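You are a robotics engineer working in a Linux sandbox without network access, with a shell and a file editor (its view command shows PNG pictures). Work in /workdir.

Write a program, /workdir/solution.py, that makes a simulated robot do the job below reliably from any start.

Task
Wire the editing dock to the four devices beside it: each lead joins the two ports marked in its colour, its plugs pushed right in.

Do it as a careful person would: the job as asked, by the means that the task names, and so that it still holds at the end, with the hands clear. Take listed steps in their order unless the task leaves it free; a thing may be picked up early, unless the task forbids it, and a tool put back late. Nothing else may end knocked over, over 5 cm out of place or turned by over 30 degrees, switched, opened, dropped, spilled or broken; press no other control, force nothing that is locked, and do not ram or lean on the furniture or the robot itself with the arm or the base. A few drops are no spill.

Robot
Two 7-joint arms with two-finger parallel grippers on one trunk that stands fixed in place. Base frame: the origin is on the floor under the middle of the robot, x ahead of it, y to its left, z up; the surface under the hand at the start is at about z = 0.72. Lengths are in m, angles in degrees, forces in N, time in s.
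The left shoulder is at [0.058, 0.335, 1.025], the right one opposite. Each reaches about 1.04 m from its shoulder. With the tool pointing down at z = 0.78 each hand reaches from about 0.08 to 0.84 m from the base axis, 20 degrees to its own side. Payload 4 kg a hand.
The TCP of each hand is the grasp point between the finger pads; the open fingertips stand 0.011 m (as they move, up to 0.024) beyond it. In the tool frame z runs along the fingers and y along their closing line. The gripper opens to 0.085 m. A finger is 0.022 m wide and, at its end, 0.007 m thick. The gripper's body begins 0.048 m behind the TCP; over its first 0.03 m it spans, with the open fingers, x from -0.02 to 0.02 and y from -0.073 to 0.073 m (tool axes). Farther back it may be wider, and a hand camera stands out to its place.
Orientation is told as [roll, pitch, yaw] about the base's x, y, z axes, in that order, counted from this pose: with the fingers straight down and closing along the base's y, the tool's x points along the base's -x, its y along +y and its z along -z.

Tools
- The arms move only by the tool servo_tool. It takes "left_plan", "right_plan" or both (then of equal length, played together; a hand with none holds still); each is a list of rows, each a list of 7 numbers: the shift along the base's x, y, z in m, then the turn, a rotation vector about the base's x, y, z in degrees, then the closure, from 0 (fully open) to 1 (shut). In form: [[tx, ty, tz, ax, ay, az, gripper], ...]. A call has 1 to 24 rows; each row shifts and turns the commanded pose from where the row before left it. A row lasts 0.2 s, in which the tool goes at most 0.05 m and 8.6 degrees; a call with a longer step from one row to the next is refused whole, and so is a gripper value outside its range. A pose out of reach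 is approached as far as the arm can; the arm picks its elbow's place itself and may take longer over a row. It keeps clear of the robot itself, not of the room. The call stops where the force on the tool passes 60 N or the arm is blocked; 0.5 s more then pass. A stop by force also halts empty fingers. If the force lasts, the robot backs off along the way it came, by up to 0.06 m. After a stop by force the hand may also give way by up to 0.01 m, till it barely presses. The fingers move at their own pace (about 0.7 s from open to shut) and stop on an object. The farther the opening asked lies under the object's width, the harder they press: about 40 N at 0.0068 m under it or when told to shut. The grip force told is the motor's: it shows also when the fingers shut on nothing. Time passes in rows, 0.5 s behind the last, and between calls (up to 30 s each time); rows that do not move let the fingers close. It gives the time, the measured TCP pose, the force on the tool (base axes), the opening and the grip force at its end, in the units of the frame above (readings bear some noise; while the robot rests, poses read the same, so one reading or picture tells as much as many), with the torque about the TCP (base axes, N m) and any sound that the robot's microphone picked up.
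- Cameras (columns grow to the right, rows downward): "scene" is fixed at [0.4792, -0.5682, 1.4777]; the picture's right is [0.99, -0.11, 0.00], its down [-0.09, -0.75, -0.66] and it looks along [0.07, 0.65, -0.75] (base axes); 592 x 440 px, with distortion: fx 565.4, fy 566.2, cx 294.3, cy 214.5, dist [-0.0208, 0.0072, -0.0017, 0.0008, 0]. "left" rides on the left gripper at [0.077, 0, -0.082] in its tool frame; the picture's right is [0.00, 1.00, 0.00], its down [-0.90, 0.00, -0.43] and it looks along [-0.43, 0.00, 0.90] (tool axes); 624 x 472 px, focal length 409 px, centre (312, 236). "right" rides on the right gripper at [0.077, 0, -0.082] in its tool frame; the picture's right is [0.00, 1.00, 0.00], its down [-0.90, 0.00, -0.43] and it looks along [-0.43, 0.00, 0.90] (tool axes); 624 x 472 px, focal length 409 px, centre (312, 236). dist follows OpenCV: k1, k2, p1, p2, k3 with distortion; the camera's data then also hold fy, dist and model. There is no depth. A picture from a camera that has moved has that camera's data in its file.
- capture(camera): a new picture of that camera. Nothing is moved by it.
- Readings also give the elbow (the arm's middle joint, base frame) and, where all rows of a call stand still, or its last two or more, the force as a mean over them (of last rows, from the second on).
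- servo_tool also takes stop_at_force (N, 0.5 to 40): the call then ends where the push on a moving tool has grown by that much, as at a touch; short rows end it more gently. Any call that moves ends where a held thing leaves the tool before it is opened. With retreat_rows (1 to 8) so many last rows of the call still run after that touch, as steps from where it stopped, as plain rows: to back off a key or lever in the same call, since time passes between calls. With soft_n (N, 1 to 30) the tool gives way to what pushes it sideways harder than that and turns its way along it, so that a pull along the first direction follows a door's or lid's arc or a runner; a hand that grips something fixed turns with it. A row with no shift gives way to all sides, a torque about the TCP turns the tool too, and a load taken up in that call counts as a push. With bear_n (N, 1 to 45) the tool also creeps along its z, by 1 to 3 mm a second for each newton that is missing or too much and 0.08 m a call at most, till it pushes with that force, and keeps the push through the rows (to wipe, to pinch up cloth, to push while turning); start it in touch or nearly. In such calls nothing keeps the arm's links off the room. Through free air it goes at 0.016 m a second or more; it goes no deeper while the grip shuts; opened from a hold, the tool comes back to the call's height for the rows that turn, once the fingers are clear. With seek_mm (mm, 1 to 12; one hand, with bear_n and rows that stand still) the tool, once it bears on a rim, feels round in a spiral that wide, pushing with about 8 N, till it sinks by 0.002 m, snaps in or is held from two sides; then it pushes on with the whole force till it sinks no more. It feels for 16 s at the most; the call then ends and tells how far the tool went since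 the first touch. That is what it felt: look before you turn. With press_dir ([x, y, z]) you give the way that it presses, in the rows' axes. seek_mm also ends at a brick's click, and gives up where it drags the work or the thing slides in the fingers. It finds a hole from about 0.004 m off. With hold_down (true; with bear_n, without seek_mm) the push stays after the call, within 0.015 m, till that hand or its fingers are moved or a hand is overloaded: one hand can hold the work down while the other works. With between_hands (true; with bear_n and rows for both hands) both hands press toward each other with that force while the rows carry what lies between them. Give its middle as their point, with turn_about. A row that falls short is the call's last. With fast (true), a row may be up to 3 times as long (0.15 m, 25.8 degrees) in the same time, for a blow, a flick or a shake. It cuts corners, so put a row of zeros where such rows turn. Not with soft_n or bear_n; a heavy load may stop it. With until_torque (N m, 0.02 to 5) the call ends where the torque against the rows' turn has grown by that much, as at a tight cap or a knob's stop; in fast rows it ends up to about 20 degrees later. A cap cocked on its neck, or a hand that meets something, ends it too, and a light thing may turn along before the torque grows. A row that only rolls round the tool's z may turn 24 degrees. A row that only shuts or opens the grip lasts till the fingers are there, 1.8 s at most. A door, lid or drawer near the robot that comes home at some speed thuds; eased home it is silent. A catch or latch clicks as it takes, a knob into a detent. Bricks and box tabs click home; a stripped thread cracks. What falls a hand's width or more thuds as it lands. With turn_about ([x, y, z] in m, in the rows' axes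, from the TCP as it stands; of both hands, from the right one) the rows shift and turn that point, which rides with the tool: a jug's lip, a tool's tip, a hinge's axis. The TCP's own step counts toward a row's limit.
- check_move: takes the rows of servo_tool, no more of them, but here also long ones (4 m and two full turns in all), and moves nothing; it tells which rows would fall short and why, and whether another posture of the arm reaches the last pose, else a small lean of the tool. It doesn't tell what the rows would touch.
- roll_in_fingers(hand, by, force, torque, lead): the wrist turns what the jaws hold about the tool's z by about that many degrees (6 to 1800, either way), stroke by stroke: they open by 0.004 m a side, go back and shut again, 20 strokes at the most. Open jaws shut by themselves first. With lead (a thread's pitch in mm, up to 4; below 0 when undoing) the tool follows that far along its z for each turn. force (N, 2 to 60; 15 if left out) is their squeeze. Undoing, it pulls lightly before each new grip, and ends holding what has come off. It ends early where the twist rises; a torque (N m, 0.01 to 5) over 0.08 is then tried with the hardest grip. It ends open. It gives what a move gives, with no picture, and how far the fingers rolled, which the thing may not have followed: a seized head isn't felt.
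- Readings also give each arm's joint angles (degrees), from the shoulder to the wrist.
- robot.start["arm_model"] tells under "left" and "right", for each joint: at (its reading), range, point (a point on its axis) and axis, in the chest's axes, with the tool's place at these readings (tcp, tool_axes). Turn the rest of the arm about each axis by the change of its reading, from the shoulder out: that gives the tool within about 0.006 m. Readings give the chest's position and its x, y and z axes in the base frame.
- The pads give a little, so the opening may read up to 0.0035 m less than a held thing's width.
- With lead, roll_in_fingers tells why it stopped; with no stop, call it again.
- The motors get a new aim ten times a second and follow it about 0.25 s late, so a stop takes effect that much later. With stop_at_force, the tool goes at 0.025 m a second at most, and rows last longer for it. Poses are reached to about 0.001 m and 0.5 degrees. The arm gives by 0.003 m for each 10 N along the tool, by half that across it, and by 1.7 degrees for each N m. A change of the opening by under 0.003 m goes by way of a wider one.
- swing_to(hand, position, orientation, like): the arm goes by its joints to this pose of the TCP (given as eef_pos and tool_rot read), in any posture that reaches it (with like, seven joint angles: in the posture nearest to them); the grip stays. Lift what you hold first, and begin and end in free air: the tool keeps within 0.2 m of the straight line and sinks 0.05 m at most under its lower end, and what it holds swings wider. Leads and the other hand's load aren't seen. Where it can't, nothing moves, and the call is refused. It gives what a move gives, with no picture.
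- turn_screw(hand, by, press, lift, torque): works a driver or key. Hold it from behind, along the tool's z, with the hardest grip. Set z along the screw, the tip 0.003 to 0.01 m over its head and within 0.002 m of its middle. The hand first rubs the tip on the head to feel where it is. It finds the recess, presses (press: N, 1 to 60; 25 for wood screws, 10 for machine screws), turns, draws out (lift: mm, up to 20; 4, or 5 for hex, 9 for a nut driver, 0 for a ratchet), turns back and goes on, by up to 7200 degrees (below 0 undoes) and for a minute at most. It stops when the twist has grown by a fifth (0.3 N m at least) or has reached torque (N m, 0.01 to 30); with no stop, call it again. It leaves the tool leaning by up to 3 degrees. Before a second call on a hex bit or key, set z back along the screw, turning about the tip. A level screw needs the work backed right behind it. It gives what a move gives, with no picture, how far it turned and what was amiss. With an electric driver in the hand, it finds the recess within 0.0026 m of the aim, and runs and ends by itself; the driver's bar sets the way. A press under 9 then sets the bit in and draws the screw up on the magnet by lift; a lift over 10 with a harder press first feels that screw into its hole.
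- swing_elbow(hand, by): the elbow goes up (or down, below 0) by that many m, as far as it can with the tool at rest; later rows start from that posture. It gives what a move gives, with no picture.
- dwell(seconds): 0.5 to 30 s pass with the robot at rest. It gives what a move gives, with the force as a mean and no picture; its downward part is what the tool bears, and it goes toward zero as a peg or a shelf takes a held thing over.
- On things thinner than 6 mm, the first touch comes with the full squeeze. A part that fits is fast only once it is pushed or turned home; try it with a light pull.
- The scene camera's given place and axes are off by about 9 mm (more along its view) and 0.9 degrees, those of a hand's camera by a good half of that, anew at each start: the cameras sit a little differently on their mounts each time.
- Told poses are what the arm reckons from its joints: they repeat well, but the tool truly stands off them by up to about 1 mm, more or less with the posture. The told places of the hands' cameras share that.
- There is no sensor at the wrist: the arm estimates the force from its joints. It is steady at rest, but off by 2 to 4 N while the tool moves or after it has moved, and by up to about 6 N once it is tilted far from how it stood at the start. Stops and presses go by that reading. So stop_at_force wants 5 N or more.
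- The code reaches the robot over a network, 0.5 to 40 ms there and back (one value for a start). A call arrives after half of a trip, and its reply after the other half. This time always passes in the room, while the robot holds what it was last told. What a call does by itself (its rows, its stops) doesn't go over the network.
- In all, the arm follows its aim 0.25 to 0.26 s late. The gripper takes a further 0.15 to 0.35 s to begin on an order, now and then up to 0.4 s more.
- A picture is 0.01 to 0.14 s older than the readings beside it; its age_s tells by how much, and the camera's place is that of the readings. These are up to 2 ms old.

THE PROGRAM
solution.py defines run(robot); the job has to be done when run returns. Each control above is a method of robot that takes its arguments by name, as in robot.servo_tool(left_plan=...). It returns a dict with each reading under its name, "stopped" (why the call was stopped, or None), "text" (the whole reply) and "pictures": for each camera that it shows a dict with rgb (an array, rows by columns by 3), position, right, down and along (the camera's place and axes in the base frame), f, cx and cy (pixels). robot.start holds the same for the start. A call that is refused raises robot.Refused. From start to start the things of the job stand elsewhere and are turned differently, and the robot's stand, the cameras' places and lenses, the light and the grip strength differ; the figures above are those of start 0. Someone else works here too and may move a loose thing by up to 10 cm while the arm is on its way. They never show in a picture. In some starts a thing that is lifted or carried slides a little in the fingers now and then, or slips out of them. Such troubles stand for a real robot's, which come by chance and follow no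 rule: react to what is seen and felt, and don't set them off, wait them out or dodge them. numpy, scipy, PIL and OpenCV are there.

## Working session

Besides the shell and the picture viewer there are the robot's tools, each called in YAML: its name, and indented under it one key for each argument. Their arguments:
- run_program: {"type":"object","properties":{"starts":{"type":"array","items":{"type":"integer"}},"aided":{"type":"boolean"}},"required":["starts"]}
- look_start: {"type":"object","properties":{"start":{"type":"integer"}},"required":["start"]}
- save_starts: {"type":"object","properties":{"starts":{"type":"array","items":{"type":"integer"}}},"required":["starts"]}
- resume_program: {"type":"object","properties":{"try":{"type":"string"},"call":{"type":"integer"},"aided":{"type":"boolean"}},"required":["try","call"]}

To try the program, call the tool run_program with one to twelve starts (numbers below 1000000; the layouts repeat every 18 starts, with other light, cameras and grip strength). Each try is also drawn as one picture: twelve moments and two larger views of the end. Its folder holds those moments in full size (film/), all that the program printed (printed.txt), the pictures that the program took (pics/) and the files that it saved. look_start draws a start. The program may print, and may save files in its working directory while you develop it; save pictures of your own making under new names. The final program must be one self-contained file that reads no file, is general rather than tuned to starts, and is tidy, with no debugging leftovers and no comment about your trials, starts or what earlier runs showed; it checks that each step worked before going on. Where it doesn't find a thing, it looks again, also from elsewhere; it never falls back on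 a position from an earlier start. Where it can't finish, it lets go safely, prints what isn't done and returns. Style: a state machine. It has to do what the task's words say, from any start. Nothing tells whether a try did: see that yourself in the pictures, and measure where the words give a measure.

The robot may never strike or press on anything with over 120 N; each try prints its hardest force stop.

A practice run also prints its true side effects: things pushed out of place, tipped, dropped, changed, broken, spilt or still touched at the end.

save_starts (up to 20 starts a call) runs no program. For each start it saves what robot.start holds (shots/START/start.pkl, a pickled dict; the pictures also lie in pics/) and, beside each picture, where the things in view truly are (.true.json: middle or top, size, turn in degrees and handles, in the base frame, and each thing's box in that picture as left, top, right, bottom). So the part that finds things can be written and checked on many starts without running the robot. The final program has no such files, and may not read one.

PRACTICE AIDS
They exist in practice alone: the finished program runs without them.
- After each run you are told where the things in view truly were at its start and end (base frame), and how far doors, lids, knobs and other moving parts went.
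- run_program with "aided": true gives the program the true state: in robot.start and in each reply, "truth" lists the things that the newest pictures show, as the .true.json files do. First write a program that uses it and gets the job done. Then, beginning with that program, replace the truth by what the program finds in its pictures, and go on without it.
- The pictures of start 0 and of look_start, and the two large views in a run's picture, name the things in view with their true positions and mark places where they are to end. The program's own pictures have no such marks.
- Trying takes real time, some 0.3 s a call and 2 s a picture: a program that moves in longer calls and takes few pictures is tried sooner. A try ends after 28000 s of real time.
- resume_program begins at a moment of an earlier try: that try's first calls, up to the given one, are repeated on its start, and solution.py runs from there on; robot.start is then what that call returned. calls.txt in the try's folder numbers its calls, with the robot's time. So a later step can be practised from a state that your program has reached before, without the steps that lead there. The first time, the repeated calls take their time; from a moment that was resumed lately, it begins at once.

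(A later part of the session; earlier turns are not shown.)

```bash
cd /workdir; ls; ls dev src; wc -l src/*.py; cat dev/build.sh
```

```text
__pycache__
dev
pics
runs
shots
solution.py
src
start0
view
dev:
aims.py
ba.py
bias.py
bias1.py
brief.sh
build.sh
c0_left.pkl
c0_right.pkl
cal0_left.pkl
cal0_right.pkl
caps.py
depth.py
depth2.py
ed.py
exp_blue.py
exp_edge.py
exp_lie.py
exp_turn.py
exp_turn_white.py
expb.sh
final_023.py
final_042.py
final_052.py
kin.py
lib0.py
lib1.py
odd.sh
pics.py
pushtest.sh
sheet.py
show.py
t1.py
t10.py
t11.py
t12.py
t2.py
t3.py
t4.py
t5.py
t6.py
t7.py
t8.py
t9.py
t_edge.py
t_ring.py
t_turn.py
t_turn2.py
t_turn3.py
t_turn4.py
t_turn5.py
t_turn6.py
t_turn7.py
t_turn8.py
trace_cable.txt
use.py

src:
a_model.py
b_view.py
c_board.py
d_plug.py
e_arm.py
f_grasp.py
g_job.py
z_dev.py
  108 src/a_model.py
  104 src/b_view.py
  122 src/c_board.py
  252 src/d_plug.py
  196 src/e_arm.py
   99 src/f_grasp.py
  518 src/g_job.py
   89 src/z_dev.py
 1488 total
#!/bin/bash
# build.sh final | build.sh [state.pkl|-] [stop step]
cd /workdir
if [ "$1" = final ]; then cat src/[a-y]_*.py > solution.py; else cat src/[a-z]_*.py > solution.py
  if [ -f "$1" ]; then echo "import base64; _RESUME=pickle.loads(base64.b64decode('$(base64 -w0 $1)'))" >> solution.py; fi
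  if [ -n "$2" ]; then echo "_STOP=$2" >> solution.py; fi
fi
python -m py_compile solution.py; python -m pyflakes solution.py 2>/dev/null | grep -v redefinition
```

```bash
cd /workdir; cat src/g_job.py
```

```text
# ---------------------------------------------------------------- the job

TRAVEL_HEIGHT = 0.145
MAX_TRIES = 8
SEATED = -0.0015
# Distance (m), then heading, pitch and roll (degrees) of the hand.
CALIBRATION_VIEWS = ((0.34, 0, 20, 0), (0.25, 35, 20, 0), (0.27, 0, 3, 0), (0.25, -35, 20, 0),
                     (0.24, 0, 35, 0), (0.23, 0, 22, 15), (0.23, 0, 22, -15))
# Changes to the aim for one try after another: height (m), pitch and roll (degrees).
AIM_CHANGES = ((0, 0, 0), (0.003, 3, 0), (-0.003, 0, 3))


class Wiring:
    """The state machine. Each state is a method that returns the next one."""

    def __init__(self, robot):
        self.robot = robot
        self.arms = [Arm(robot, "right"), Arm(robot, "left")]
        self.arm = None
        self.board = None
        self.done, self.entered = set(), set()
        self.tries = dict.fromkeys(STEPS, 0)
        self.searches = self.inspections = self.aims = 0
        self.port = self.overview = self.plug = self.grasp = self.held = None

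    def run(self):
        state = self.get_ready
        while state:
            try:
                state = state()
            except (Interrupted, self.robot.Refused) as trouble:
                print(f"{state.__name__}: {trouble}")
                state = self.recover if state not in (self.recover, self.finish) else None

    # ------------------------------------------------------------ helpers

    @property
    def connected(self):
        return self.done - {ASIDE}

    @property
    def boxes(self):
        return obstacles(self.connected)

    def withdraw(self):
        self.arm.rise(BOARD_HEIGHT + TRAVEL_HEIGHT)
        self.arm.park()

    def use(self, arm):
        """Make this arm the working one, with the other out of its way."""
        if self.arm not in (arm, None):
            self.withdraw()
        self.arm = arm
        self.board[2, 3] = arm.board_height or BOARD_HEIGHT

    def reachable(self, pose):
        return any(arm.board_height and arm.reaches(self.board @ pose) for arm in self.arms)

    def in_reach(self, pose):
        return self.arm.reaches(self.board @ pose)

    def choose_arm(self, *poses):
        """Use the arm that reaches these poses (board frame) best, but keep the present one if it does so easily."""
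        def effort(arm):
            return max(arm.stretch(self.board @ pose) + (arm.sign * (self.board @ pose)[1, 3] < -ACROSS) for pose in poses)

        if effort(self.arm) > EASY:
            self.use(min((arm for arm in self.arms if arm.board_height), key=effort))

    def travel(self, pose, opening=WIDE_OPEN):
        """Take the empty hand over the devices to a pose (board frame), coming down along the fingers."""
        self.arm.rise(BOARD_HEIGHT + TRAVEL_HEIGHT)
        self.arm.elbow_out()
        self.arm.closure = 1 - opening / WIDE_OPEN
        above = pose @ frame((0, 0, max(TRAVEL_HEIGHT - pose[2, 3], 0) / pose[2, 2]))
        self.arm.move(*(self.arm.nearest_reachable(self.board @ place) for place in (above, pose)))

    def track_board(self, view):
        """Bring the board's pose up to date from a view. Returns whether the view showed enough of it."""
        board, _, rings = fit_board([view], self.board, 0.006)
        moved = np.linalg.norm(board[:2, 3] - self.board[:2, 3]) > 0.003
        if len(rings) < (2 if moved else 1):
            rough = spot_board(view, self.board[2, 3])
            board, _, rings = fit_board([view], self.board if rough is None else rough, 0.02)
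            if len(rings) < 3:
                return False
        self.board = board
        return True

    def close_in(self):
        """Carry out the planned grasp."""
        landing, beside, final = (self.board @ pose for pose in self.grasp)
        self.arm.settle(landing @ frame((0, 0, 0.04)), step=0.02)
        self.arm.feel(landing)
        self.arm.move(beside, final, step=0.005, turn=2.5)
        self.arm.grip(0)

    def holds_plug(self):
        return abs(self.arm.opening - self.port.kind.width) < 0.0022

    def hand_for(self, plug):
        """The hand's pose in the base frame that puts the held plug at this pose (board frame)."""
        return self.board @ plug @ inv(self.held)

    def held_plug(self):
        """The held plug's pose in the board frame."""
        return inv(self.board) @ self.arm.pose @ self.held

    def view_ports(self, *ports):
        pose = aim_camera((-0.01, np.mean([port.y for port in ports]), PORT_HEIGHT), 0.25, 0, 12, 0)
        self.choose_arm(pose)
        self.travel(pose)
        view = self.arm.look()
        self.track_board(view)
        return view

    def along_cable(self):
        """Grasp spots 10 mm apart on the cable behind the free plug."""
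        sleeve = level(self.plug) @ frame((-self.port.kind.length - RELIEF, 0, CABLE / 2), 180)
        plan = Plan(self.overview, self.board, CABLE / 2, sleeve[:2, 3], 0.16, self.boxes)
        spots = [level(inv(self.board) @ place) @ frame((0, 0, -0.002), 180)
                 for place in trace_cable(plan, self.port.colour, self.board @ sleeve)[3::2]]
        return [spot for spot in spots if off_board(spot) < 0]

    def free_plug(self, view, y, floor):
        """The pose (board frame) of the likeliest plug for the port that lies on this level near y, or None."""
        port, found = self.port, []
        kinds = {other.kind for other in PORTS if other.colour == port.colour and other not in self.done}
        plan = Plan(view, self.board, floor + port.kind.height / 2, (-0.14, y), 0.24, self.boxes)
        for rough in spot_plugs(plan, port.colour, port.kind)[:4]:
            outside = off_board(inv(self.board) @ rough @ frame((-port.kind.length / 2, 0, 0)))
            if outside < 0 if floor == TABLE else outside > 0.003:
                continue
            fits = {kind: fit_lying_plug(view, rough, port.colour, kind) for kind in kinds}
            plug, seen = fits[port.kind]
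            if seen >= max(0.55, *(other for _, other in fits.values())) and cable_behind(plan, plug, port) > 0.15:
                plug = inv(self.board) @ plug
                found.append((seen - 2 * abs(plug[1, 3] - port.look_at), plug))
        return max(found, key=lambda entry: entry[0])[1] if found else None

    def face_port(self):
        """Hold the plug a little before and above its port, and look at both."""
        before = self.hand_for(frame((-0.085, self.port.y, 0.048)))
        self.arm.move(self.arm.nearest_reachable(before, 15), step=0.02, turn=6)
        self.arm.elbow_out()
        return self.arm.look()

    def plug_in_port(self, view, port):
        """The pose (board frame) of the plug that this view shows in a port or hanging from its mouth, or None."""
        fits = [fit_plug([view], self.board @ port_frame(port) @ frame((-gap, 0, 0)), port.colour, port.kind,
                         (0.003, 0.0005, 0.0003, 1, 1.5, 1.5)) for gap in (0.001, port.kind.tip)]
        plug, seen = fits[fits[1][1] > fits[0][1] + 0.1]
        if seen < 0.45:
            return None
        plug = inv(self.board) @ plug
        hanging = port_frame(port) @ frame((0.001 - port.kind.tip, 0, -0.003), 0, 18)
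        return hanging if plug[0, 3] < 0.001 - port.kind.tip else plug

    def seated(self, view, port):
        plug = self.plug_in_port(view, port)
        return plug is not None and plug[0, 3] > SEATED

    # ------------------------------------------------------------ states: getting to know the place

    def get_ready(self):
        for arm in self.arms:
            arm.get_ready()
            arm.park()
        return self.find_board

    def find_board(self):
        """Look round with both hands until the port marks are in view."""
        self.searches += 1
        if self.arm:
            self.withdraw()
        if self.searches > 6:
            print("The dock was not found.")
            return self.finish
        for (reach, pitch), heading, arm in product(((0.36, 18), (0.26, 8)), (-15, 25, -40, 60), self.arms[::-1]):
            arm.closure = 0.0
            arm.move(frame(arm.shoulder, heading * arm.sign) @ frame((reach, 0, 0), 15 * arm.sign, pitch))
            board = spot_board(arm.look(), BOARD_HEIGHT)
            arm.park()
            if board is not None:
                self.board = board
                return self.calibrate
        return self.find_board

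    def calibrate(self):
        """Measure the board from several sides, and with it the errors of each arm and its camera."""
        for arm in self.arms:
            poses = [aim_camera((0, 0.06 * arm.sign, PORT_HEIGHT), *view) for view in CALIBRATION_VIEWS]
            first = self.board @ poses[0]
            if arm.board_height or arm.stretch(first) > FARTHEST + 0.02 or arm.sign * first[1, 3] < 0.08 - ACROSS:
                continue
            self.use(arm)
            self.travel(poses[0])
            views, reached = [], []
            for pose in poses:
                arm.elbow_out()
                arm.move(arm.nearest_reachable(self.board @ pose))
                views.append(arm.look())
                reached.append(arm.pose)
                if len(views) == 1 and (rough := spot_board(views[0], BOARD_HEIGHT)) is not None:
                    self.board = rough
            board, _, rings = fit_board(views, self.board, 0.018, calibrate=True, height_slack=0.02)
            if len(rings) < (28 if self.searches == 1 else 15):
                return self.find_board
            arm.match_camera(views, reached)
            # The views tell the height least well, so a small difference from the expected one is mostly put aside.
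            board[2, 3] -= 0.7 * np.clip(board[2, 3] - BOARD_HEIGHT - arm.bias[2], -0.003, 0.003)
            self.board, arm.errors, _ = fit_board(views, board, 0.004, calibrate=True)
            arm.board_height = self.board[2, 3]
        ready = [arm for arm in self.arms if arm.board_height]
        if not ready:
            return self.find_board
        self.use(self.arm if self.arm in ready else ready[0])
        return self.next_port

    # ------------------------------------------------------------ states: one plug

    def next_port(self):
        if SERVER in self.done or DOCK_BLUE in self.done or self.tries[ASIDE] > 2:
            self.done.add(ASIDE)
        waiting = [port for port in STEPS if port not in self.done and self.tries[port] < MAX_TRIES]
        if not waiting:
            return self.inspect
        self.port = min(waiting, key=lambda port: self.tries[port] // 5)
        self.tries[self.port] += 1
        if self.arm.contorted():
            self.withdraw()
            self.arm.get_ready()
        return self.check_port if self.port in self.entered else self.find_plug

    def check_port(self):
        """A plug that is only partly in its port is taken from there, to be put in afresh."""
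        self.overview = self.view_ports(self.port)
        self.plug = self.plug_in_port(self.overview, self.port)
        if self.plug is None:
            return self.find_plug
        if self.plug[0, 3] < SEATED:
            return self.approach
        self.done.add(self.port)
        return self.next_port

    def find_plug(self):
        """Look the board over, and then the table round it, for a free plug that fits the port."""
        port = self.port
        places = sorted((port.look_at, -0.22, 0, 0.22), key=lambda y: abs(y - port.look_at))
        near = [(-0.11, y) for y in places if not 0 < abs(y - port.look_at) < 0.1]
        far = [(-0.19, y) for y in sorted((-0.33, -0.11, 0.11, 0.33), key=lambda y: abs(y - port.look_at))]
        for x, y in near + far:
            pose = frame((x, y, 0.20), 0, 2 if (x, y) in near else 5)
            self.choose_arm(pose)
            self.travel(pose)
            self.overview = self.arm.look()
            if not self.track_board(self.overview) and (x, y) in near:
                return self.find_board
            for floor in (0, TABLE):
                self.plug = self.free_plug(self.overview, y, floor)
                if self.plug is not None:
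                    return self.approach
        print(f"No free plug was seen for the {port.name}.")
        return self.next_port

    def approach(self):
        """Hover over the plug, measure it from two places, and choose how the fingers come down."""
        port = self.port
        if port is ASIDE and self.plug[1, 3] < port.y + 0.015:
            self.done.add(port)
            return self.next_port
        opening = port.kind.width + FINGER_ROOM
        spot = grasp_spot(self.plug, port.kind)
        spot[2, 3] = max(spot[2, 3], 0)
        grasp = plan_grasp(spot, opening, self.reachable, self.boxes)
        if grasp is None:
            return self.tug
        self.choose_arm(grasp.final, port_frame(port) @ frame((-PAD_SETBACK, 0, 0), 0, TILT))
        arm, hover, points = self.arm, grasp.beside @ frame((0, 0, 0.06)), gripper_points(opening)
        beside = max((hover @ frame((0, side, 0.015)) for side in (-0.05, 0.05)),
                     key=lambda pose: min(clearance(pose, points, self.boxes), 0.02) + self.in_reach(pose))
        self.travel(beside, opening)
        arm.elbow_out()
        views = [arm.look()]
        arm.move(arm.nearest_reachable(self.board @ hover), step=0.025)
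        views.append(arm.look())
        plug, seen = fit_plug(views, self.board @ self.plug, port.colour, port.kind, (0.004, 0.003, 0.002, 4, 5, 4))
        height = min((inv(self.board) @ plug)[2, 3], port.kind.height / 2)
        plan = Plan(views[0], self.board, height, self.plug[:2, 3], 0.08, self.boxes)
        if seen < 0.45 or cable_behind(plan, plug, port) < -0.2:
            return self.tug if self.tries[port] % 3 == 0 else self.next_port
        self.plug = inv(self.board) @ plug
        spot = grasp_spot(self.plug, port.kind)
        cables = spot_cables([self.overview, *views], self.board, apply(spot, (-0.017, 0, 0)), port.colour, self.boxes)
        self.grasp = plan_grasp(spot, opening, self.in_reach, self.boxes, landing_places(spot, port, self.connected), cables)
        if self.grasp:
            return self.take
        return self.drag if spot[2, 3] < -0.003 and self.tries[port] % 3 else self.tug

    def take(self):
        arm = self.arm
        landing, beside, final = (self.board @ pose for pose in self.grasp)
        slide = (landing - beside)[:3, 3]
        if slide.any():
            arm.move(frame(slide) @ arm.pose, step=0.025)
        self.close_in()
        if not self.holds_plug():
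            print(f"The fingers missed the plug for the {self.port.name}.")
            return self.let_go
        held = inv(arm.pose) @ frame((final - beside)[:3, 3] * [1, 1, 0]) @ self.board @ self.plug
        self.held = frame(held[:3, 3] * [1, 0, 1], 0, angles(held)[1], angles(held)[2] / 2)
        self.aims = 0
        if slide.any():
            arm.move(frame(slide + (0, 0, 0.003)) @ arm.pose, step=0.01)
        return self.put_aside if self.port is ASIDE else self.carry

    def put_aside(self):
        """Draw the plug along the board's front, out of the way."""
        self.lay(frame((np.clip(self.held_plug()[0, 3], -0.165, -0.15), self.port.y, 0), -90), 0.012)
        if self.holds_plug():
            self.done.add(self.port)
        return self.let_go

    def carry(self):
        arm = self.arm
        if np.linalg.norm((self.held_plug() - port_frame(self.port))[:3, 3]) < 0.018:
            arm.move(frame(-0.03 * self.board[:3, 0]) @ arm.pose, step=0.005)
            return self.aim
        lift = 0.035 - min(self.held_plug()[2, 3], 0)
        arm.move(arm.nearest_reachable(frame((0, 0, lift)) @ arm.pose, 10), step=0.015)
        way = way_to_port(self.held_plug(), self.port, self.connected)
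        arm.move(*(arm.nearest_reachable(self.hand_for(pose), 20) for pose in way), step=0.022, turn=6)
        return self.aim

    def aim(self):
        """Hold the plug in front of its port, and measure the board and then the plug in the fingers."""
        arm, port = self.arm, self.port
        view = self.face_port()
        found = self.track_board(view) or ring_in_place(view, self.board, port)
        if not found and self.holds_plug():
            arm.move(arm.nearest_reachable(self.board @ frame((-0.09, 0.7 * port.y, 0.15), 0, 12)), step=0.025)
            found = self.track_board(arm.look())
            view = self.face_port()
        if not self.holds_plug():
            return self.let_go
        swung = None if port.colour == "white" else swung_plug(view, arm.pose, self.held, port.colour, port.kind)
        if swung is not None:
            print(f"The plug for the {port.name} has swung in the fingers.")
            self.held = swung
            return self.set_down
        plug, seen = fit_held_plug(view, arm.pose @ self.held, port.colour, port.kind)
        held = inv(arm.pose) @ plug
        if seen < 0.3 or np.linalg.norm((held - self.held)[:3, 3]) > 0.006:
            print(f"The plug for the {port.name} has slid in the fingers.")
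            return self.set_down
        if not found or clearance(port_frame(port) @ inv(held), gripper_points(port.kind.width), obstacles()) < 0.0015:
            return self.set_down
        self.held = held
        return self.insert

    def insert(self):
        """Feel the plug into the port and push till it snaps home."""
        arm, port = self.arm, self.port
        height, pitch, roll = AIM_CHANGES[self.aims]
        self.aims += 1

        def poised(gap):
            # Pushing tips the hand forward, so the plug starts with its nose a little up.
            return self.hand_for(frame((-gap, port.y, PORT_HEIGHT + height), 0, 3 + pitch, roll) @ frame((-port.kind.tip, 0, 0)))

        arm.move(poised(0.02), step=0.02)
        arm.settle(poised(0.005))
        arm.heard = ""
        self.entered.add(port)
        arm.play(np.zeros((3, 6)), bear_n=15, seek_mm=5, press_dir=self.board[:3, 0].tolist())
        plug = self.held_plug()
        # A hand that has not tipped stopped at the snap, before the full push.
        pushed_home = "snap" in arm.heard and angles(plug)[1] < 1
        if self.holds_plug() and plug[0, 3] > 0.003 - port.kind.tip and not pushed_home:
            self.rock_home()
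        if not self.holds_plug():
            return self.let_go
        if "snap" in arm.heard:
            return self.release
        arm.move(frame(-0.025 * self.board[:3, 0]) @ arm.pose, step=0.005)
        return self.aim if self.aims < len(AIM_CHANGES) else self.set_down

    def rock_home(self):
        """Push a plug that has entered its port harder, levelling it and rocking it a little."""
        arm = self.arm
        inward, left = self.board[:3, 0], self.board[:3, 1]
        pivot = (arm.pose @ self.held)[:3, 3] - apply(arm.pose, (0, 0, FINGERTIP))
        dip = np.clip(angles(self.held_plug())[1] - 1, -3, 3)
        turns = [dip / 2 * left] * 2 + [1.5 * sign * inward for sign in (1, 1, -1, -1, -1, -1, 1, 1)] + [0 * left] * 3
        arm.play([np.r_[0, 0, 0, turn] for turn in turns], bear_n=18, press_dir=inward.tolist(), turn_about=pivot.tolist())

    def release(self):
        """Let the plug go and see that it sits right in."""
        arm, port = self.arm, self.port
        arm.grip(port.kind.width + FINGER_ROOM)
        self.held = None
        arm.move(arm.pose @ frame((0, 0, 0.025)), step=0.01)
        if self.seated(self.view_ports(port), port):
            print(f"Connected: {port.name}.")
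            self.done.add(port)
        else:
            print(f"The plug is not right in the {port.name}.")
        return self.next_port

    # ------------------------------------------------------------ states: trouble and the end

    def drag(self):
        """Draw a plug that lies against the board's edge a little away from it, with the fingertips on its top."""
        kind = self.port.kind
        middle = self.plug @ frame((-kind.length / 2, 0, kind.height / 2))
        before_board = FRONT - middle[0, 3] > abs(middle[1, 3]) - SIDE
        outward = np.array((-1, 0, 0) if before_board else (0, np.sign(middle[1, 3]), 0))
        on_top = straddle(level(middle) @ frame((0, 0, middle[2, 3])), 0, 0, 8, 0)
        press = frame(max(0.011 - off_board(middle), 0) * outward) @ on_top
        self.travel(press @ frame((0, 0, 0.03)), 0)
        self.arm.settle(self.board @ press)
        press[2, 3] -= 0.0035
        away = frame(max(kind.width / 2 + 0.017 - off_board(middle), 0.008) * outward) @ press
        self.arm.move(self.board @ press, self.board @ away, step=0.002)
        self.arm.rise(BOARD_HEIGHT + TRAVEL_HEIGHT)
        return self.next_port

    def tug(self):
        """Draw a plug that the fingers cannot get at into the open, by its cable."""
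        port, opening = self.port, CABLE + 0.012
        for spot in self.along_cable():
            cables = spot_cables([self.overview], self.board, spot[:2, 3], port.colour, self.boxes)
            self.grasp = plan_grasp(spot, opening, self.reachable, self.boxes)
            if self.grasp and len(under_fingers(cables, self.grasp.landing, opening)) < 20:
                break
        else:
            return self.sweep
        self.choose_arm(self.grasp.final)
        self.travel(self.grasp.landing @ frame((0, 0, 0.06)), opening)
        self.close_in()
        if self.arm.opening > 0.001:
            pull = np.array([-0.075, np.clip(port.y, self.plug[1, 3] - 0.05, self.plug[1, 3] + 0.05)]) - self.plug[:2, 3]
            pull[0] = max(pull[0], min(-0.14 - spot[0, 3], 0))
            pull *= 0.08 / max(np.linalg.norm(pull), 0.08)
            self.arm.move(frame((0, 0, 0.007)) @ self.arm.pose)
            self.arm.feel(frame(self.board[:3, :3] @ (*pull, 0)) @ self.arm.pose)
        return self.let_go

    def sweep(self):
        """Push a plug's cable sideways with open fingers, from under a connected lead, which springs back."""
        opening = 0.035
        for spot in self.along_cable()[5:]:
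            start = straddle(spot, opening, 0, TILT, 0)
            end = start @ frame((0, np.copysign(0.06, spot[1, 1] * (self.port.y - spot[1, 3])), 0))
            if all(self.reachable(pose) and clearance(pose, gripper_points(opening), self.boxes) > 0.003 for pose in (start, end)):
                self.choose_arm(start, end)
                self.travel(start @ frame((0, 0, 0.04)), opening)
                self.arm.feel(self.board @ start)
                self.arm.feel(frame((self.board @ (end - start))[:3, 3]) @ self.arm.pose)
                return self.let_go
        print(f"The plug for the {self.port.name} lies where the hand has no room.")
        return self.next_port

    def lay(self, spot, lift):
        """Bring the held plug down on a spot of the board, from this height."""
        over, on = (self.hand_for(spot @ frame((0, 0, self.port.kind.height / 2 + height))) for height in (lift, 0.003))
        here = self.arm.pose
        here[2, 3] = max(here[2, 3], over[2, 3])
        self.arm.move(*(self.arm.nearest_reachable(pose, 15) for pose in (here, over, on)), step=0.015, turn=6)

    def set_down(self):
        """Lay the held plug on the board to take it afresh."""
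        plug = self.held_plug()
        spot = frame((np.clip(plug[0, 3], -0.12, -0.05), np.clip(plug[1, 3], -0.27, 0.27), 0), angles(plug)[0])
        while spot[0, 3] > -0.14 and clearance(spot @ inv(self.held), gripper_points(0.035), obstacles()) < 0.01:
            spot[0, 3] -= 0.01
        self.lay(spot, 0.03)
        return self.let_go

    def let_go(self):
        self.held = None
        self.arm.grip(min(self.arm.opening + 0.012, WIDE_OPEN))
        self.arm.rise(BOARD_HEIGHT + TRAVEL_HEIGHT)
        return self.next_port

    def recover(self):
        """After a move that was stopped: put down what is held, once, and start that plug afresh."""
        if self.port is None:
            return self.find_board
        if self.held is not None and self.holds_plug() and self.aims < 10:
            self.aims = 10
            return self.set_down
        return self.let_go

    def inspect(self):
        """Look at every connected plug once more; one that has come loose is connected again."""
        self.inspections += 1
        for group in (PORTS[:2], PORTS[2:6], PORTS[6:]):
            view = self.view_ports(*group)
            for port in self.done.intersection(group):
                if not self.seated(view, port):
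                    print(f"The plug has come loose from the {port.name}.")
                    self.done.remove(port)
        retry = any(port not in self.done and self.tries[port] < MAX_TRIES for port in PORTS)
        return self.next_port if retry and self.inspections < 4 else self.finish

    def finish(self):
        if self.arm:
            self.withdraw()
        missing = [port.name for port in PORTS if port not in self.done]
        print("Not done: no plug in the " + ", ".join(missing) + "." if missing else "All four leads are connected.")
        return None


def run(robot):
    Wiring(robot).run()
```

```bash
cd /workdir; cat src/a_model.py src/f_grasp.py
```

```text
"""Wire the editing dock to its four devices, one plug at a time.

Frames (x forward, y left, z up):
  board  on the board's top, under the middle of the dock's face; x points into the ports
  plug   in the middle of the plug's shoulder; x points along its tip
  hand   between the ends of the shut fingers; z runs up them, the camera sits at -x
"""
from collections import namedtuple
from itertools import combinations, product

import cv2
import numpy as np
from scipy.ndimage import gaussian_filter1d, map_coordinates
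from scipy.optimize import least_squares
from scipy.spatial.transform import Rotation

# ---------------------------------------------------------------- the equipment

Kind = namedtuple("Kind", "name length width height tip tip_width tip_height")
USB_A = Kind("USB-A", 0.030, 0.017, 0.010, 0.0095, 0.012, 0.0045)
USB_C = Kind("USB-C", 0.028, 0.014, 0.009, 0.0065, 0.0084, 0.003)
HDMI = Kind("HDMI", 0.032, 0.021, 0.011, 0.009, 0.014, 0.005)
RJ45 = Kind("RJ45", 0.028, 0.015, 0.013, 0.013, 0.0117, 0.008)
RELIEF, CABLE = 0.010, 0.004
EDGE_RADIUS = 0.002

# y is the port's place along the board, look_at where along the board its plug is looked for first.
Port = namedtuple("Port", "name colour kind y look_at")
BACKUP = Port("backup unit", "red", USB_C, 0.275, 0.19)
READER = Port("card reader", "blue", USB_C, 0.168, 0.19)
DOCK_RED = Port("dock (red)", "red", USB_A, 0.0705, 0.05)
DOCK_BLUE = Port("dock (blue)", "blue", USB_A, 0.0235, -0.19)
DOCK_WHITE = Port("dock (white)", "white", HDMI, -0.0235, 0.19)
DOCK_YELLOW = Port("dock (yellow)", "yellow", RJ45, -0.0705, 0.05)
SCREEN = Port("preview screen", "white", HDMI, -0.1725, -0.19)
SERVER = Port("picture server", "yellow", RJ45, -0.283, -0.19)
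PORTS = (BACKUP, READER, DOCK_RED, DOCK_BLUE, DOCK_WHITE, DOCK_YELLOW, SCREEN, SERVER)
COLOURS = ("red", "blue", "yellow", "white")

# One lead is finished before the next, in an order that winds none round another. The blue lead's
# dock plug is drawn aside in time, so that the yellow lead's loop does not close over it.
ASIDE = Port("place aside", "blue", USB_A, -0.315, -0.19)
STEPS = (DOCK_WHITE, SCREEN, ASIDE, SERVER, DOCK_YELLOW, BACKUP, DOCK_RED, DOCK_BLUE, READER)
PORT_HEIGHT = 0.032
RING_OUTER, RING_INNER = (0.036, 0.026), (0.023, 0.015)

# Devices and carrying handles in the board frame, from and to along x, y and z.
FIXTURES = [
    (0.0, 0.09, 0.235, 0.315, 0, 0.076),
    (0.0, 0.09, 0.130, 0.207, 0, 0.063),
    (0.0, 0.10, -0.100, 0.100, 0, 0.060),
    (0.0, 0.07, -0.235, -0.110, 0, 0.125),
    (0.0, 0.10, -0.323, -0.243, 0, 0.110),
    (-0.09, 0.01, 0.330, 0.340, 0, 0.040),
    (-0.09, 0.01, -0.340, -0.330, 0, 0.040),
]
BOARD_HEIGHT = 0.731
# The board's front edge and side edges, and the level of the table round it.
FRONT, SIDE, TABLE = -0.19, 0.35, -0.011


# ---------------------------------------------------------------- geometry

def frame(position=(0, 0, 0), heading=0.0, pitch=0.0, roll=0.0):
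    """A pose as a 4x4 matrix. Angles are in degrees, and pitch raises the nose."""
    pose = np.eye(4)
    pose[:3, :3] = Rotation.from_euler("ZYX", [heading, -pitch, roll], degrees=True).as_matrix()
    pose[:3, 3] = position
    return pose


def angles(pose):
    """Heading, pitch and roll of a pose."""
    return Rotation.from_matrix(pose[:3, :3]).as_euler("ZYX", degrees=True) * [1, -1, 1]


def nudge(vector):
    """The pose of a small shift and rotation vector (radians)."""
    pose = np.eye(4)
    pose[:3, :3] = Rotation.from_rotvec(vector[3:6]).as_matrix()
    pose[:3, 3] = vector[:3]
    return pose


def apply(pose, points):
    return np.asarray(points) @ pose[:3, :3].T + pose[:3, 3]


def unit(vectors):
    return vectors / np.linalg.norm(vectors, axis=-1, keepdims=True)


def port_frame(port):
    return frame((0, port.y, PORT_HEIGHT))


def off_board(pose):
    """How far a pose (board frame) lies outside the board's outline, or below 0 inside it."""
    return max(FRONT - pose[0, 3], abs(pose[1, 3]) - SIDE)


def obstacles(connected=()):
    """Boxes round the fixtures, and round the plugs in these ports."""
    return np.array(FIXTURES + [(-port.kind.length - RELIEF, 0, port.y - 0.011, port.y + 0.011, 0.025, 0.039)
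                                for port in connected])


inv = np.linalg.inv


# ---------------------------------------------------------------- planning a grasp and a way to the port

Grasp = namedtuple("Grasp", "landing beside final")
PAD_SETBACK = 0.018
FINGER_ROOM = 0.008
TILT = 15
SLAB = (FRONT + 0.002, 0.11, 0.002 - SIDE, SIDE - 0.002, TABLE, 0)


def level(pose):
    """The pose's footprint on the board."""
    return frame((pose[0, 3], pose[1, 3], 0), angles(pose)[0])


def grasp_spot(plug, kind):
    """The place under a plug where the fingertips go: on the board, on the table, or deeper where it is in the air."""
    spot = level(plug) @ frame((-PAD_SETBACK, 0, 0))
    underside = apply(plug, (-0.025, 0, 0))[2] - kind.height / 2
    floor = TABLE if underside < -0.003 and off_board(spot) > 0 else 0
    spot[2, 3] = max(underside - (0.0035 if underside > 0.012 else 0.001), floor)
    return spot


def straddle(spot, opening, aside, tilt, roll):
    """The hand's pose beside a spot, with the lowest corner of its fingers just over the spot's height."""
    height = 0.0013 + 0.011 * abs(np.sin(np.radians(tilt))) + (opening / 2 + 0.007) * abs(np.sin(np.radians(roll)))
    return spot @ frame((0, aside, height), 0, tilt, roll)


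def under_fingers(cables, hand, opening):
    """The cables' points that the fingers would meet, or get between them, on coming down to this pose."""
    x, y, _ = apply(inv(hand), cables).T
    return cables[(abs(x) < 0.015) & (abs(y) < opening / 2 + 0.01)]


def landing_places(spot, port, connected):
    """Places in line with a grasp spot, the best first: near it, and inside the same loops as its port."""
    loops = [(a.y, b.y) for a, b in combinations(connected, 2) if a.colour == b.colour]

    def inside(y):
        return np.array([(a > y) != (b > y) for a, b in loops])

    places = [spot @ frame((0.012 * step, 0, 0)) for step in (0, 1, 2, 3, -1, -2, -3, -4, -5, -6)]
    return sorted(places, key=lambda place: (inside(place[1, 3]) != inside(port.y)).sum())


def plan_grasp(spot, opening, reaches, boxes, landings=None, cables=np.zeros((0, 3))):
    """How to bring the fingers, opened so far, to a spot (board frame), or None.

    Where a cable runs over the spot, the fingers come down clear of it and shove it away as they slide there.
    Close to a device they come down leaning away from it, and draw the thing aside as they straighten.
    """
    points = gripper_points(opening)
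    raised = cables[cables[:, 2] > 0.013]
    if spot[2, 3] < -0.003:
        boxes = np.vstack([boxes, SLAB])

    def free(*poses):
        return all(reaches(pose) and clearance(pose, points, boxes) > 0.003 for pose in poses)

    leans = [(0, 0)] + [(side * shift, -side * roll) for roll, shift, side in
                        product((5, 10, 14), (0.008, 0.016, 0.024, 0.032), (1, -1))]
    postures = [(tilt, aside, roll) for tilts in ((TILT, 22, 28), (8, 1), (-8, -18))
                for (aside, roll), tilt in product(leans, tilts)
                if free(straddle(spot, opening, aside, tilt, 0), straddle(spot, opening, 0, tilt, roll))]
    for place, (tilt, aside, roll) in product(landings or [spot], postures):
        landing = straddle(place, opening, 0, tilt, roll)
        if len(under_fingers(raised, landing, opening)) < 20 and free(landing, landing @ frame((0, 0, 0.04))):
            poses = landing, straddle(spot, opening, 0, tilt, roll), straddle(spot, opening, aside, tilt, 0)
            # Over a cable that lies on the board, the fingertips stay a cable's thickness higher.
            trodden = sum((under_fingers(cables, pose, opening)[:, 2] < 0.007).sum() for pose in poses[:2]) > 20
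            return Grasp(*(frame((0, 0, trodden * max(0.003 - spot[2, 3], 0))) @ pose for pose in poses))
    return None


def way_to_port(plug, port, connected):
    """Poses (board frame) that lead a lifted plug to its port without winding its cable round a connected lead."""
    x, y = plug[:2, 3]
    side = np.sign(y - port.y)
    other_end = next(other for other in PORTS if other.colour == port.colour and other is not port)
    if port is BACKUP and other_end not in connected and connected:
        # Draw the lead's far plug through under the connected leads, then lay the slack outward.
        return [frame((x, y, 0.06), angles(plug)[0]), frame((-0.10, 0.43, 0.06), 90),
                frame((-0.20, 0.49, 0.06), 70), frame((-0.21, port.y + 0.06, 0.06), 25)]
    if abs(y - port.y) < 0.13 or abs(port.y) > 0.1:
        # From beside the board, go round the handle.
        return [frame((min(x, -0.15), y, 0.06), angles(plug)[0])] if abs(y) > SIDE else []
    if not any(min(y, port.y) < other.y < max(y, port.y) for other in connected):
        return [frame((min(x, -0.13), y - 0.055 * side, 0.055), 45 * side)]
    # Go round the outside of the loops, which draws the cable out from under them.
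    outside = frame((min(x, -0.19), y - 0.03 * side, 0.05), 85 * side)
    if other_end not in connected:
        # Turn early, so that the cable bends instead of pushing its free plug on under another lead.
        return [outside] + [frame((out, port.y + part * (y - port.y), 0.045), heading * side)
                            for out, part, heading in ((-0.27, 0.62, 62), (-0.265, 0.35, 27), (-0.2, 0.08, 7))]
    return [outside, frame((-0.26, (y + port.y) / 2, 0.05), 70 * side),
            frame((-0.23, port.y + 0.03 * side, 0.065), 25 * side)]
```

```bash
cd /workdir; cat src/e_arm.py src/z_dev.py
```

```text
# ---------------------------------------------------------------- the arms

FINGERTIP = 0.0235
WRIST = np.array([0, 0, 0.333])
CAMERA = np.array([-0.077, 0, 0.1055])
CAMERA_AXIS = np.array([0.43, 0, -0.903])
WIDE_OPEN = 0.085
NEAREST, EASY, FARTHEST = 0.265, 0.70, 0.725
ACROSS = 0.22

# With the wrist turned over, the last joint is in mid-range and the hand can face either way along the board.
TURNED_WRIST = [-25, 32, -62, 83, -150, -82, -40]
PLAIN_WRIST = [-25, 32, -62, 83, 30, 82, 140]


class Interrupted(Exception):
    """A move was stopped or fell short."""


class Arm:
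    """One arm with its gripper and camera. Poses are those of the hand frame, as its camera tells places."""

    def __init__(self, robot, side):
        self.robot, self.side = robot, side
        self.sign = 1 if side == "left" else -1
        self.reading = robot.start
        self.model = robot.start["arm_model"][side]
        self.chest = frame(robot.start["chest position"])
        self.chest[:3, :3] = np.transpose(robot.start["chest axes"])
        self.shoulder = apply(self.chest, self.model["point"][1])
        self.closure = 0.0
        self.bias = np.zeros(3)
        self.errors = np.zeros(len(USUAL_ERRORS))
        self.board_height = None
        self.heard = ""

    @property
    def pose(self):
        roll, pitch, yaw = self.reading[self.side + "_tool_rot"]
        told = frame(self.reading[self.side + "_eef_pos"] + self.bias, yaw, -pitch, roll)
        return nudge(self.errors[6:] @ self.twists()) @ told @ frame((0, 0, -FINGERTIP))

    @property
    def opening(self):
        return self.reading[self.side + "_grip_width"]

    def twists(self):
        """How the hand shifts and turns in the base frame, for each radian of the five middle joints."""
        turns = np.radians(np.subtract(self.reading[self.side + "_joint angles"], self.model["at"]))
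        link, rows = self.chest, []
        for turn, point, axis in zip(turns, np.array(self.model["point"]), np.array(self.model["axis"])):
            link = link @ nudge([*point, *(turn * axis)]) @ frame(-point)
            along = link[:3, :3] @ axis
            rows.append([*np.cross(apply(link, point), along), *along])
        return np.array(rows[1:-1])

    def stretch(self, pose):
        """How far the wrist is from the shoulder at this pose."""
        return np.linalg.norm(apply(pose, WRIST) - self.shoulder)

    def reaches(self, pose):
        """Whether the hand gets to this pose without coming near the other arm."""
        return NEAREST - 0.012 < self.stretch(pose) < FARTHEST and self.sign * pose[1, 3] > -ACROSS

    def nearest_reachable(self, pose, lean=0):
        """The pose brought within reach: leaned away from the shoulder by up to lean degrees, then shifted level."""
        axis = unit(np.cross((0, 0, 1), apply(pose, WRIST) - self.shoulder))
        pose = pose.copy()
        for _ in range(lean):
            if self.stretch(pose) < NEAREST:
                pose[:3, :3] = Rotation.from_rotvec(axis, degrees=True).as_matrix() @ pose[:3, :3]
        out = apply(pose, WRIST) - self.shoulder
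        radius = np.sqrt(np.clip(out @ out, NEAREST ** 2, FARTHEST ** 2) - out[2] ** 2)
        return frame((*(unit(out[:2]) * radius - out[:2]), 0)) @ pose

    def look(self):
        """A picture that shows the hand at rest, however old it is."""
        self.reading = self.robot.dwell(seconds=0.5)
        picture = self.robot.capture(camera=self.side)["pictures"][self.side]
        return View(picture, self.opening, self.twists(), self.errors)

    def match_camera(self, views, poses):
        """Take over the small steady shift with which the camera tells places, from views taken at these poses.

        A camera that sits farther along its line of sight than usual is no such shift, since that turns with the hand.
        """
        gaps = np.array([view.told[:3, 3] - apply(pose, CAMERA) for view, pose in zip(views, poses)])
        sights = np.array([view.told[:3, 2] for view in views])
        turned = sights - sights.mean(0)
        farther = (turned * gaps).sum() / (turned ** 2).sum()
        self.bias += gaps.mean(0) - (farther - np.clip(farther, -0.0008, 0.0008)) * sights.mean(0)

    def play(self, rows, **options):
        """Run rows of shift and turn with the present grip. Returns why they stopped, or None."""
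        plan = [[*map(float, row), self.closure] for row in rows]
        self.reading = self.robot.servo_tool(**{self.side + "_plan": plan}, **options)
        self.heard += " ".join(line for line in self.reading["text"].split("\n") if line.startswith("heard"))
        return self.reading["stopped"]

    def move(self, *poses, step=0.045, turn=8.0, **options):
        """Go through the poses in straight lines, by at most step (m) and turn (degrees) a row."""
        rows, last = [], self.pose
        for pose in poses:
            shift = apply(pose, (0, 0, FINGERTIP)) - apply(last, (0, 0, FINGERTIP))
            twist = Rotation.from_matrix(pose[:3, :3] @ last[:3, :3].T).as_rotvec(degrees=True)
            count = int(max(np.linalg.norm(shift) / step, np.linalg.norm(twist) / turn)) + 1
            rows += [np.r_[shift, twist] / count] * count
            last = pose
        for first in range(0, len(rows), 24):
            stopped = self.play(rows[first:first + 24], **options)
            if stopped:
                raise Interrupted(stopped)

    def settle(self, pose, step=0.01):
        """Go to a pose, and correct what the arm missed it by."""
        for _ in range(3):
            self.move(pose, step=step)
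            miss = inv(pose) @ self.pose
            if np.linalg.norm(miss[:3, 3]) < 0.0009 and abs(angles(miss)).max() < 0.8:
                return
        if np.linalg.norm(miss[:3, 3]) > 0.004 or abs(angles(miss)).max() > 3:
            raise Interrupted("the pose is out of reach")

    def feel(self, pose):
        """Go gently to a pose. A touch ends the move, and is trouble unless it comes just before the end."""
        try:
            self.move(pose, step=0.005, stop_at_force=9)
        except Interrupted:
            if np.linalg.norm((pose - self.pose)[:3, 3]) > 0.003:
                raise

    def grip(self, opening):
        self.closure = float(np.clip(1 - opening / WIDE_OPEN, 0, 1))
        self.play(np.zeros((3, 6)))

    def get_ready(self):
        """Swing to the working posture in front of the shoulder."""
        place = (self.shoulder + (0.43, -0.085 * self.sign, 0.025)).tolist()
        for posture in (TURNED_WRIST, PLAIN_WRIST, TURNED_WRIST):
            try:
                self.reading = self.robot.swing_to(hand=self.side, position=place, orientation=[0, 0, 0], like=posture)
            except self.robot.Refused:
                continue
            if posture is TURNED_WRIST and not self.reading["stopped"]:
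                return

    def contorted(self):
        """Whether the shoulder or the wrist has passed its straight position and left the working posture."""
        joints = self.reading[self.side + "_joint angles"]
        return joints[1] < 0 or joints[5] > -10 or max(abs(joints[0]), abs(joints[2])) > 155

    def elbow_out(self):
        """Lower an elbow that has crept up, which keeps the shoulder and the wrist bent and so quick to turn."""
        line = unit(apply(self.pose, WRIST) - self.shoulder)
        elbow = self.reading[self.side + "_elbow"] - self.shoulder
        elbow = elbow - line * (elbow @ line)
        radius = np.linalg.norm(elbow)
        if 0.05 < self.sign * elbow @ unit(np.cross((0, 0, 1), line)) / radius < 0.55:
            drop = elbow[2] - 0.68 * radius * np.linalg.norm(line[:2])
            self.reading = self.robot.swing_elbow(hand=self.side, by=-float(drop))

    def rise(self, height):
        """Draw the hand up along its fingers, if it is under this height."""
        pose = self.pose
        if pose[2, 3] < height - 0.003:
            self.move(pose @ frame((0, 0, (height - pose[2, 3]) / pose[2, 2])), step=0.03)

    def park(self):
        self.move(frame(self.shoulder + (0.34, 0.04 * self.sign, 0)))
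        self.elbow_out()


def gripper_points(opening):
    """Points on the gripper and its camera, in the hand frame."""
    half = opening / 2
    heights = np.arange(0, 0.14, 0.005)
    widths = np.interp(heights, (0, 0.02, 0.051, 0.095, 0.11, 0.135),
                       (half + 0.008, half + 0.012, half + 0.031, max(0.067, half + 0.031), 0.067, 0.045))
    depths = np.interp(heights, (0, 0.03, 0.051, 0.1, 0.115), (0.011, 0.012, 0.02, 0.02, 0.038))
    body = [(x * depth, y * width, z) for z, width, depth in zip(heights, widths, depths)
            for x, y in product((-1, 0, 1), np.linspace(-1, 1, 9))]
    return np.vstack([body, CAMERA + list(product(np.linspace(-0.022, 0.022, 4), repeat=3))])


def clearance(hand, points, boxes):
    """The least distance from the gripper's points to the boxes' tops and sides, for a pose in the board frame."""
    x, y, z = apply(hand, points).T[..., None]
    x0, x1, y0, y1, _, top = boxes.T
    return np.maximum.reduce([x0 - x, x - x1, y0 - y, y - y1, z - top]).min()


def aim_camera(target, distance, heading, pitch, roll):
    """The hand's pose that puts the target in the middle of its picture."""
    return frame(target, heading, pitch, roll) @ frame(-CAMERA - distance * CAMERA_AXIS)


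# ======== development logging ========
import pickle, time as _time
np.set_printoptions(precision=4, suppress=True, linewidth=200)
_KINDS={17:USB_A,14:USB_C,21:HDMI,15:RJ45}
_S={'n':0,'state':'','job':None,'truth':None,'calls':0}
_log=open('log.txt','w')
def _p(*a): print(*a,file=_log,flush=True)
def _fmt(D): return '%s %s'%((D[:3,3]*1e3).round(1),angles(D).round(1))
class _Proxy:
    def __init__(s,r): s._r=r; s.start=r.start; s.Refused=r.Refused; s.last=r.start
    def __getattr__(s,name):
        f=getattr(s._r,name)
        def call(**kw):
            out=f(**kw); _S['calls']+=1
            if name=='capture':
                _S['n']+=1; job=_S['job']; _S['truth']=out.get('truth')
                arm=[a for a in job.arms if a.side==kw['camera']][0]
                pickle.dump(dict(pictures=out['pictures'],truth=out.get('truth'),read={k:v for k,v in s.last.items() if k not in('pictures','arm_model')},tag=_S['state'],
                    extra=dict(board=None if job.board is None else job.board.copy(),mount=arm.errors,hand=arm.pose,bias=arm.bias,held=job.held,plug=job.plug,port=job.port and STEPS.index(job.port),done=[STEPS.index(p) for p in job.done])),open('cap_%03d.pkl'%_S['n'],'wb'))
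                _p('   pic',_S['n'],kw['camera'])
            else:
                s.last=out
                extra=[l for l in out['text'].split('\n') if not l.startswith(('stops so','stopped','time','left_','right_','chest','left j','right j'))]
                side='left' if 'left_plan' in kw or kw.get('hand')=='left' else 'right'
                F=np.array(out[side+'_wrist_force'])
                if out['stopped'] or extra or np.linalg.norm(F)>5: _p('   call',_S['calls'],side,'F',F,'w',out[side+'_grip_width'],(out['stopped'] or '')[:150],extra)
            return out
        return call
def _near(P,colour):
    best=None
    for t in _S['truth'] or []:
        if t['name']==colour+' plug':
            k=_KINDS[round(t['size'][0]*1000)]
            T=frame(t['centre'],t['yaw']+90,t['tilt']-90)@frame((t['size'][2]/2-k.tip,0,0)); T[:3,3]+=_S['job'].arm.bias
            if best is None or np.linalg.norm(T[:3,3]-P[:3,3])<np.linalg.norm(best[:3,3]-P[:3,3]): best=T
    return '' if best is None else 'err '+_fmt(inv(best)@P)
_fit_plug=fit_plug
def fit_plug(views,plug,colour,kind,spread):
    P,seen=_fit_plug(views,plug,colour,kind,spread)
    _p('   fit',colour,kind.name,len(views),'seen %.2f'%seen,'at',_fmt(inv(_S['job'].board)@P),'moved',_fmt(inv(plug)@P),_near(P,colour)); return P,seen
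_fit_board=fit_board
def fit_board(views,board,slack,calibrate=False,**k):
    B,M,r=_fit_board(views,board,slack,calibrate,**k)
    _p('   board',len(r),'rings',_fmt(inv(board)@B),*(['abs',_fmt(B),'mount',(M[:3]*1e3).round(1),np.degrees(M[3:]).round(2)] if calibrate else [])); return B,M,r
def _wrap(name):
    f=getattr(Wiring,name)
    def g(self):
        _S['state']=name
        if name in('next_port','carry','aim'):
            pickle.dump(dict(state=name,board=self.board,arm=self.arms.index(self.arm),arms=[(a.errors,a.bias,a.board_height,a.closure) for a in self.arms],done=[STEPS.index(p) for p in self.done],entered=[STEPS.index(p) for p in self.entered],
                tries=[self.tries[p] for p in STEPS],port=self.port and STEPS.index(self.port),held=self.held,start={k:self.robot.start[k] for k in('arm_model','chest position','chest axes')},calls=_S['calls']),open('state_%03d.pkl'%_S['calls'],'wb'))
        if name=='find_plug': _p('=====',self.port.name,'try',self.tries[self.port])
        info=''
        if name=='take': info='slide %.0f aside %.0f tilt %.0f roll %.0f'%((inv(self.grasp.beside)@self.grasp.landing)[0,3]*1e3,(inv(level(self.plug))@self.grasp.final)[1,3]*1e3,angles(self.grasp.final)[1],angles(self.grasp.beside)[2])
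        if name in('carry','insert'): info='w %.4f held %s'%(self.arm.opening,_fmt(self.held))
        if name=='carry': info+=' dev '+_fmt(inv(self.board@self.grasp.final)@self.arm.pose)
        if name=='let_go': info='w %.4f at %s'%(self.arm.opening,_fmt(inv(self.board)@self.arm.pose))
        if name=='release': info='plug at '+_fmt(inv(self.board@port_frame(self.port))@self.arm.pose@self.held)+' stretch %.3f'%self.arm.stretch(self.arm.pose)
        if name=='next_port' and not self.done: info='bias %s'%[(a.bias*1e3).round(1) for a in self.arms]
        _p(name,self.arm.side if self.arm else '','t=%.0f c=%d'%(self.robot.last['time'],_S['calls']),info,*([np.round(self.robot.last[self.arm.side+'_joint angles']).astype(int)[[2,5,6]]] if name in('take','aim','insert') else []))
        return f(self)
    g.__name__=name; setattr(Wiring,name,g)
for _n in [n for n,f in vars(Wiring).items() if callable(f) and f.__code__.co_argcount==1 and not f.__code__.co_flags&4 and n not in('run','holds_plug','held_plug','withdraw','close_in','face_port','along_cable')]: _wrap(_n)
_print=print
def print(*a,**k):
    if 'file' in k: return _print(*a,**k)
    _print('>>',*a,file=_log,flush=True)
    if not str(a[0]).startswith('Connected'): _print(*a)
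def run(robot):
    proxy=_Proxy(robot); st=globals().get('_RESUME')
    if st: proxy.start={**robot.start,**st['start']}
    job=_S['job']=Wiring(proxy)
    if st:
        job.board=st['board']; job.arm=job.arms[st['arm']]; job.done={STEPS[i] for i in st['done']}; job.tries=dict(zip(STEPS,st['tries'])); job.held=st['held']; job.entered={STEPS[i] for i in st.get('entered',st['done'])}; _S['calls']=st['calls']
        job.port=None if st['port'] is None else STEPS[st['port']]
        for a,x in zip(job.arms,st['arms']): a.errors,a.bias,a.board_height,a.closure=x
        job.get_ready=getattr(job,st['state'])
    if globals().get('_STOP') is not None:
        orig=job.next_port
        def next_port():
            if STEPS[_STOP] in job.done:
                for y in(-0.19,0.19):
                    pose=frame((-0.13,y,0.26),0,0); job.choose_arm(pose); job.travel(pose); job.arm.look()
                return None
            return orig()
        job.next_port=next_port
    job.run()
```

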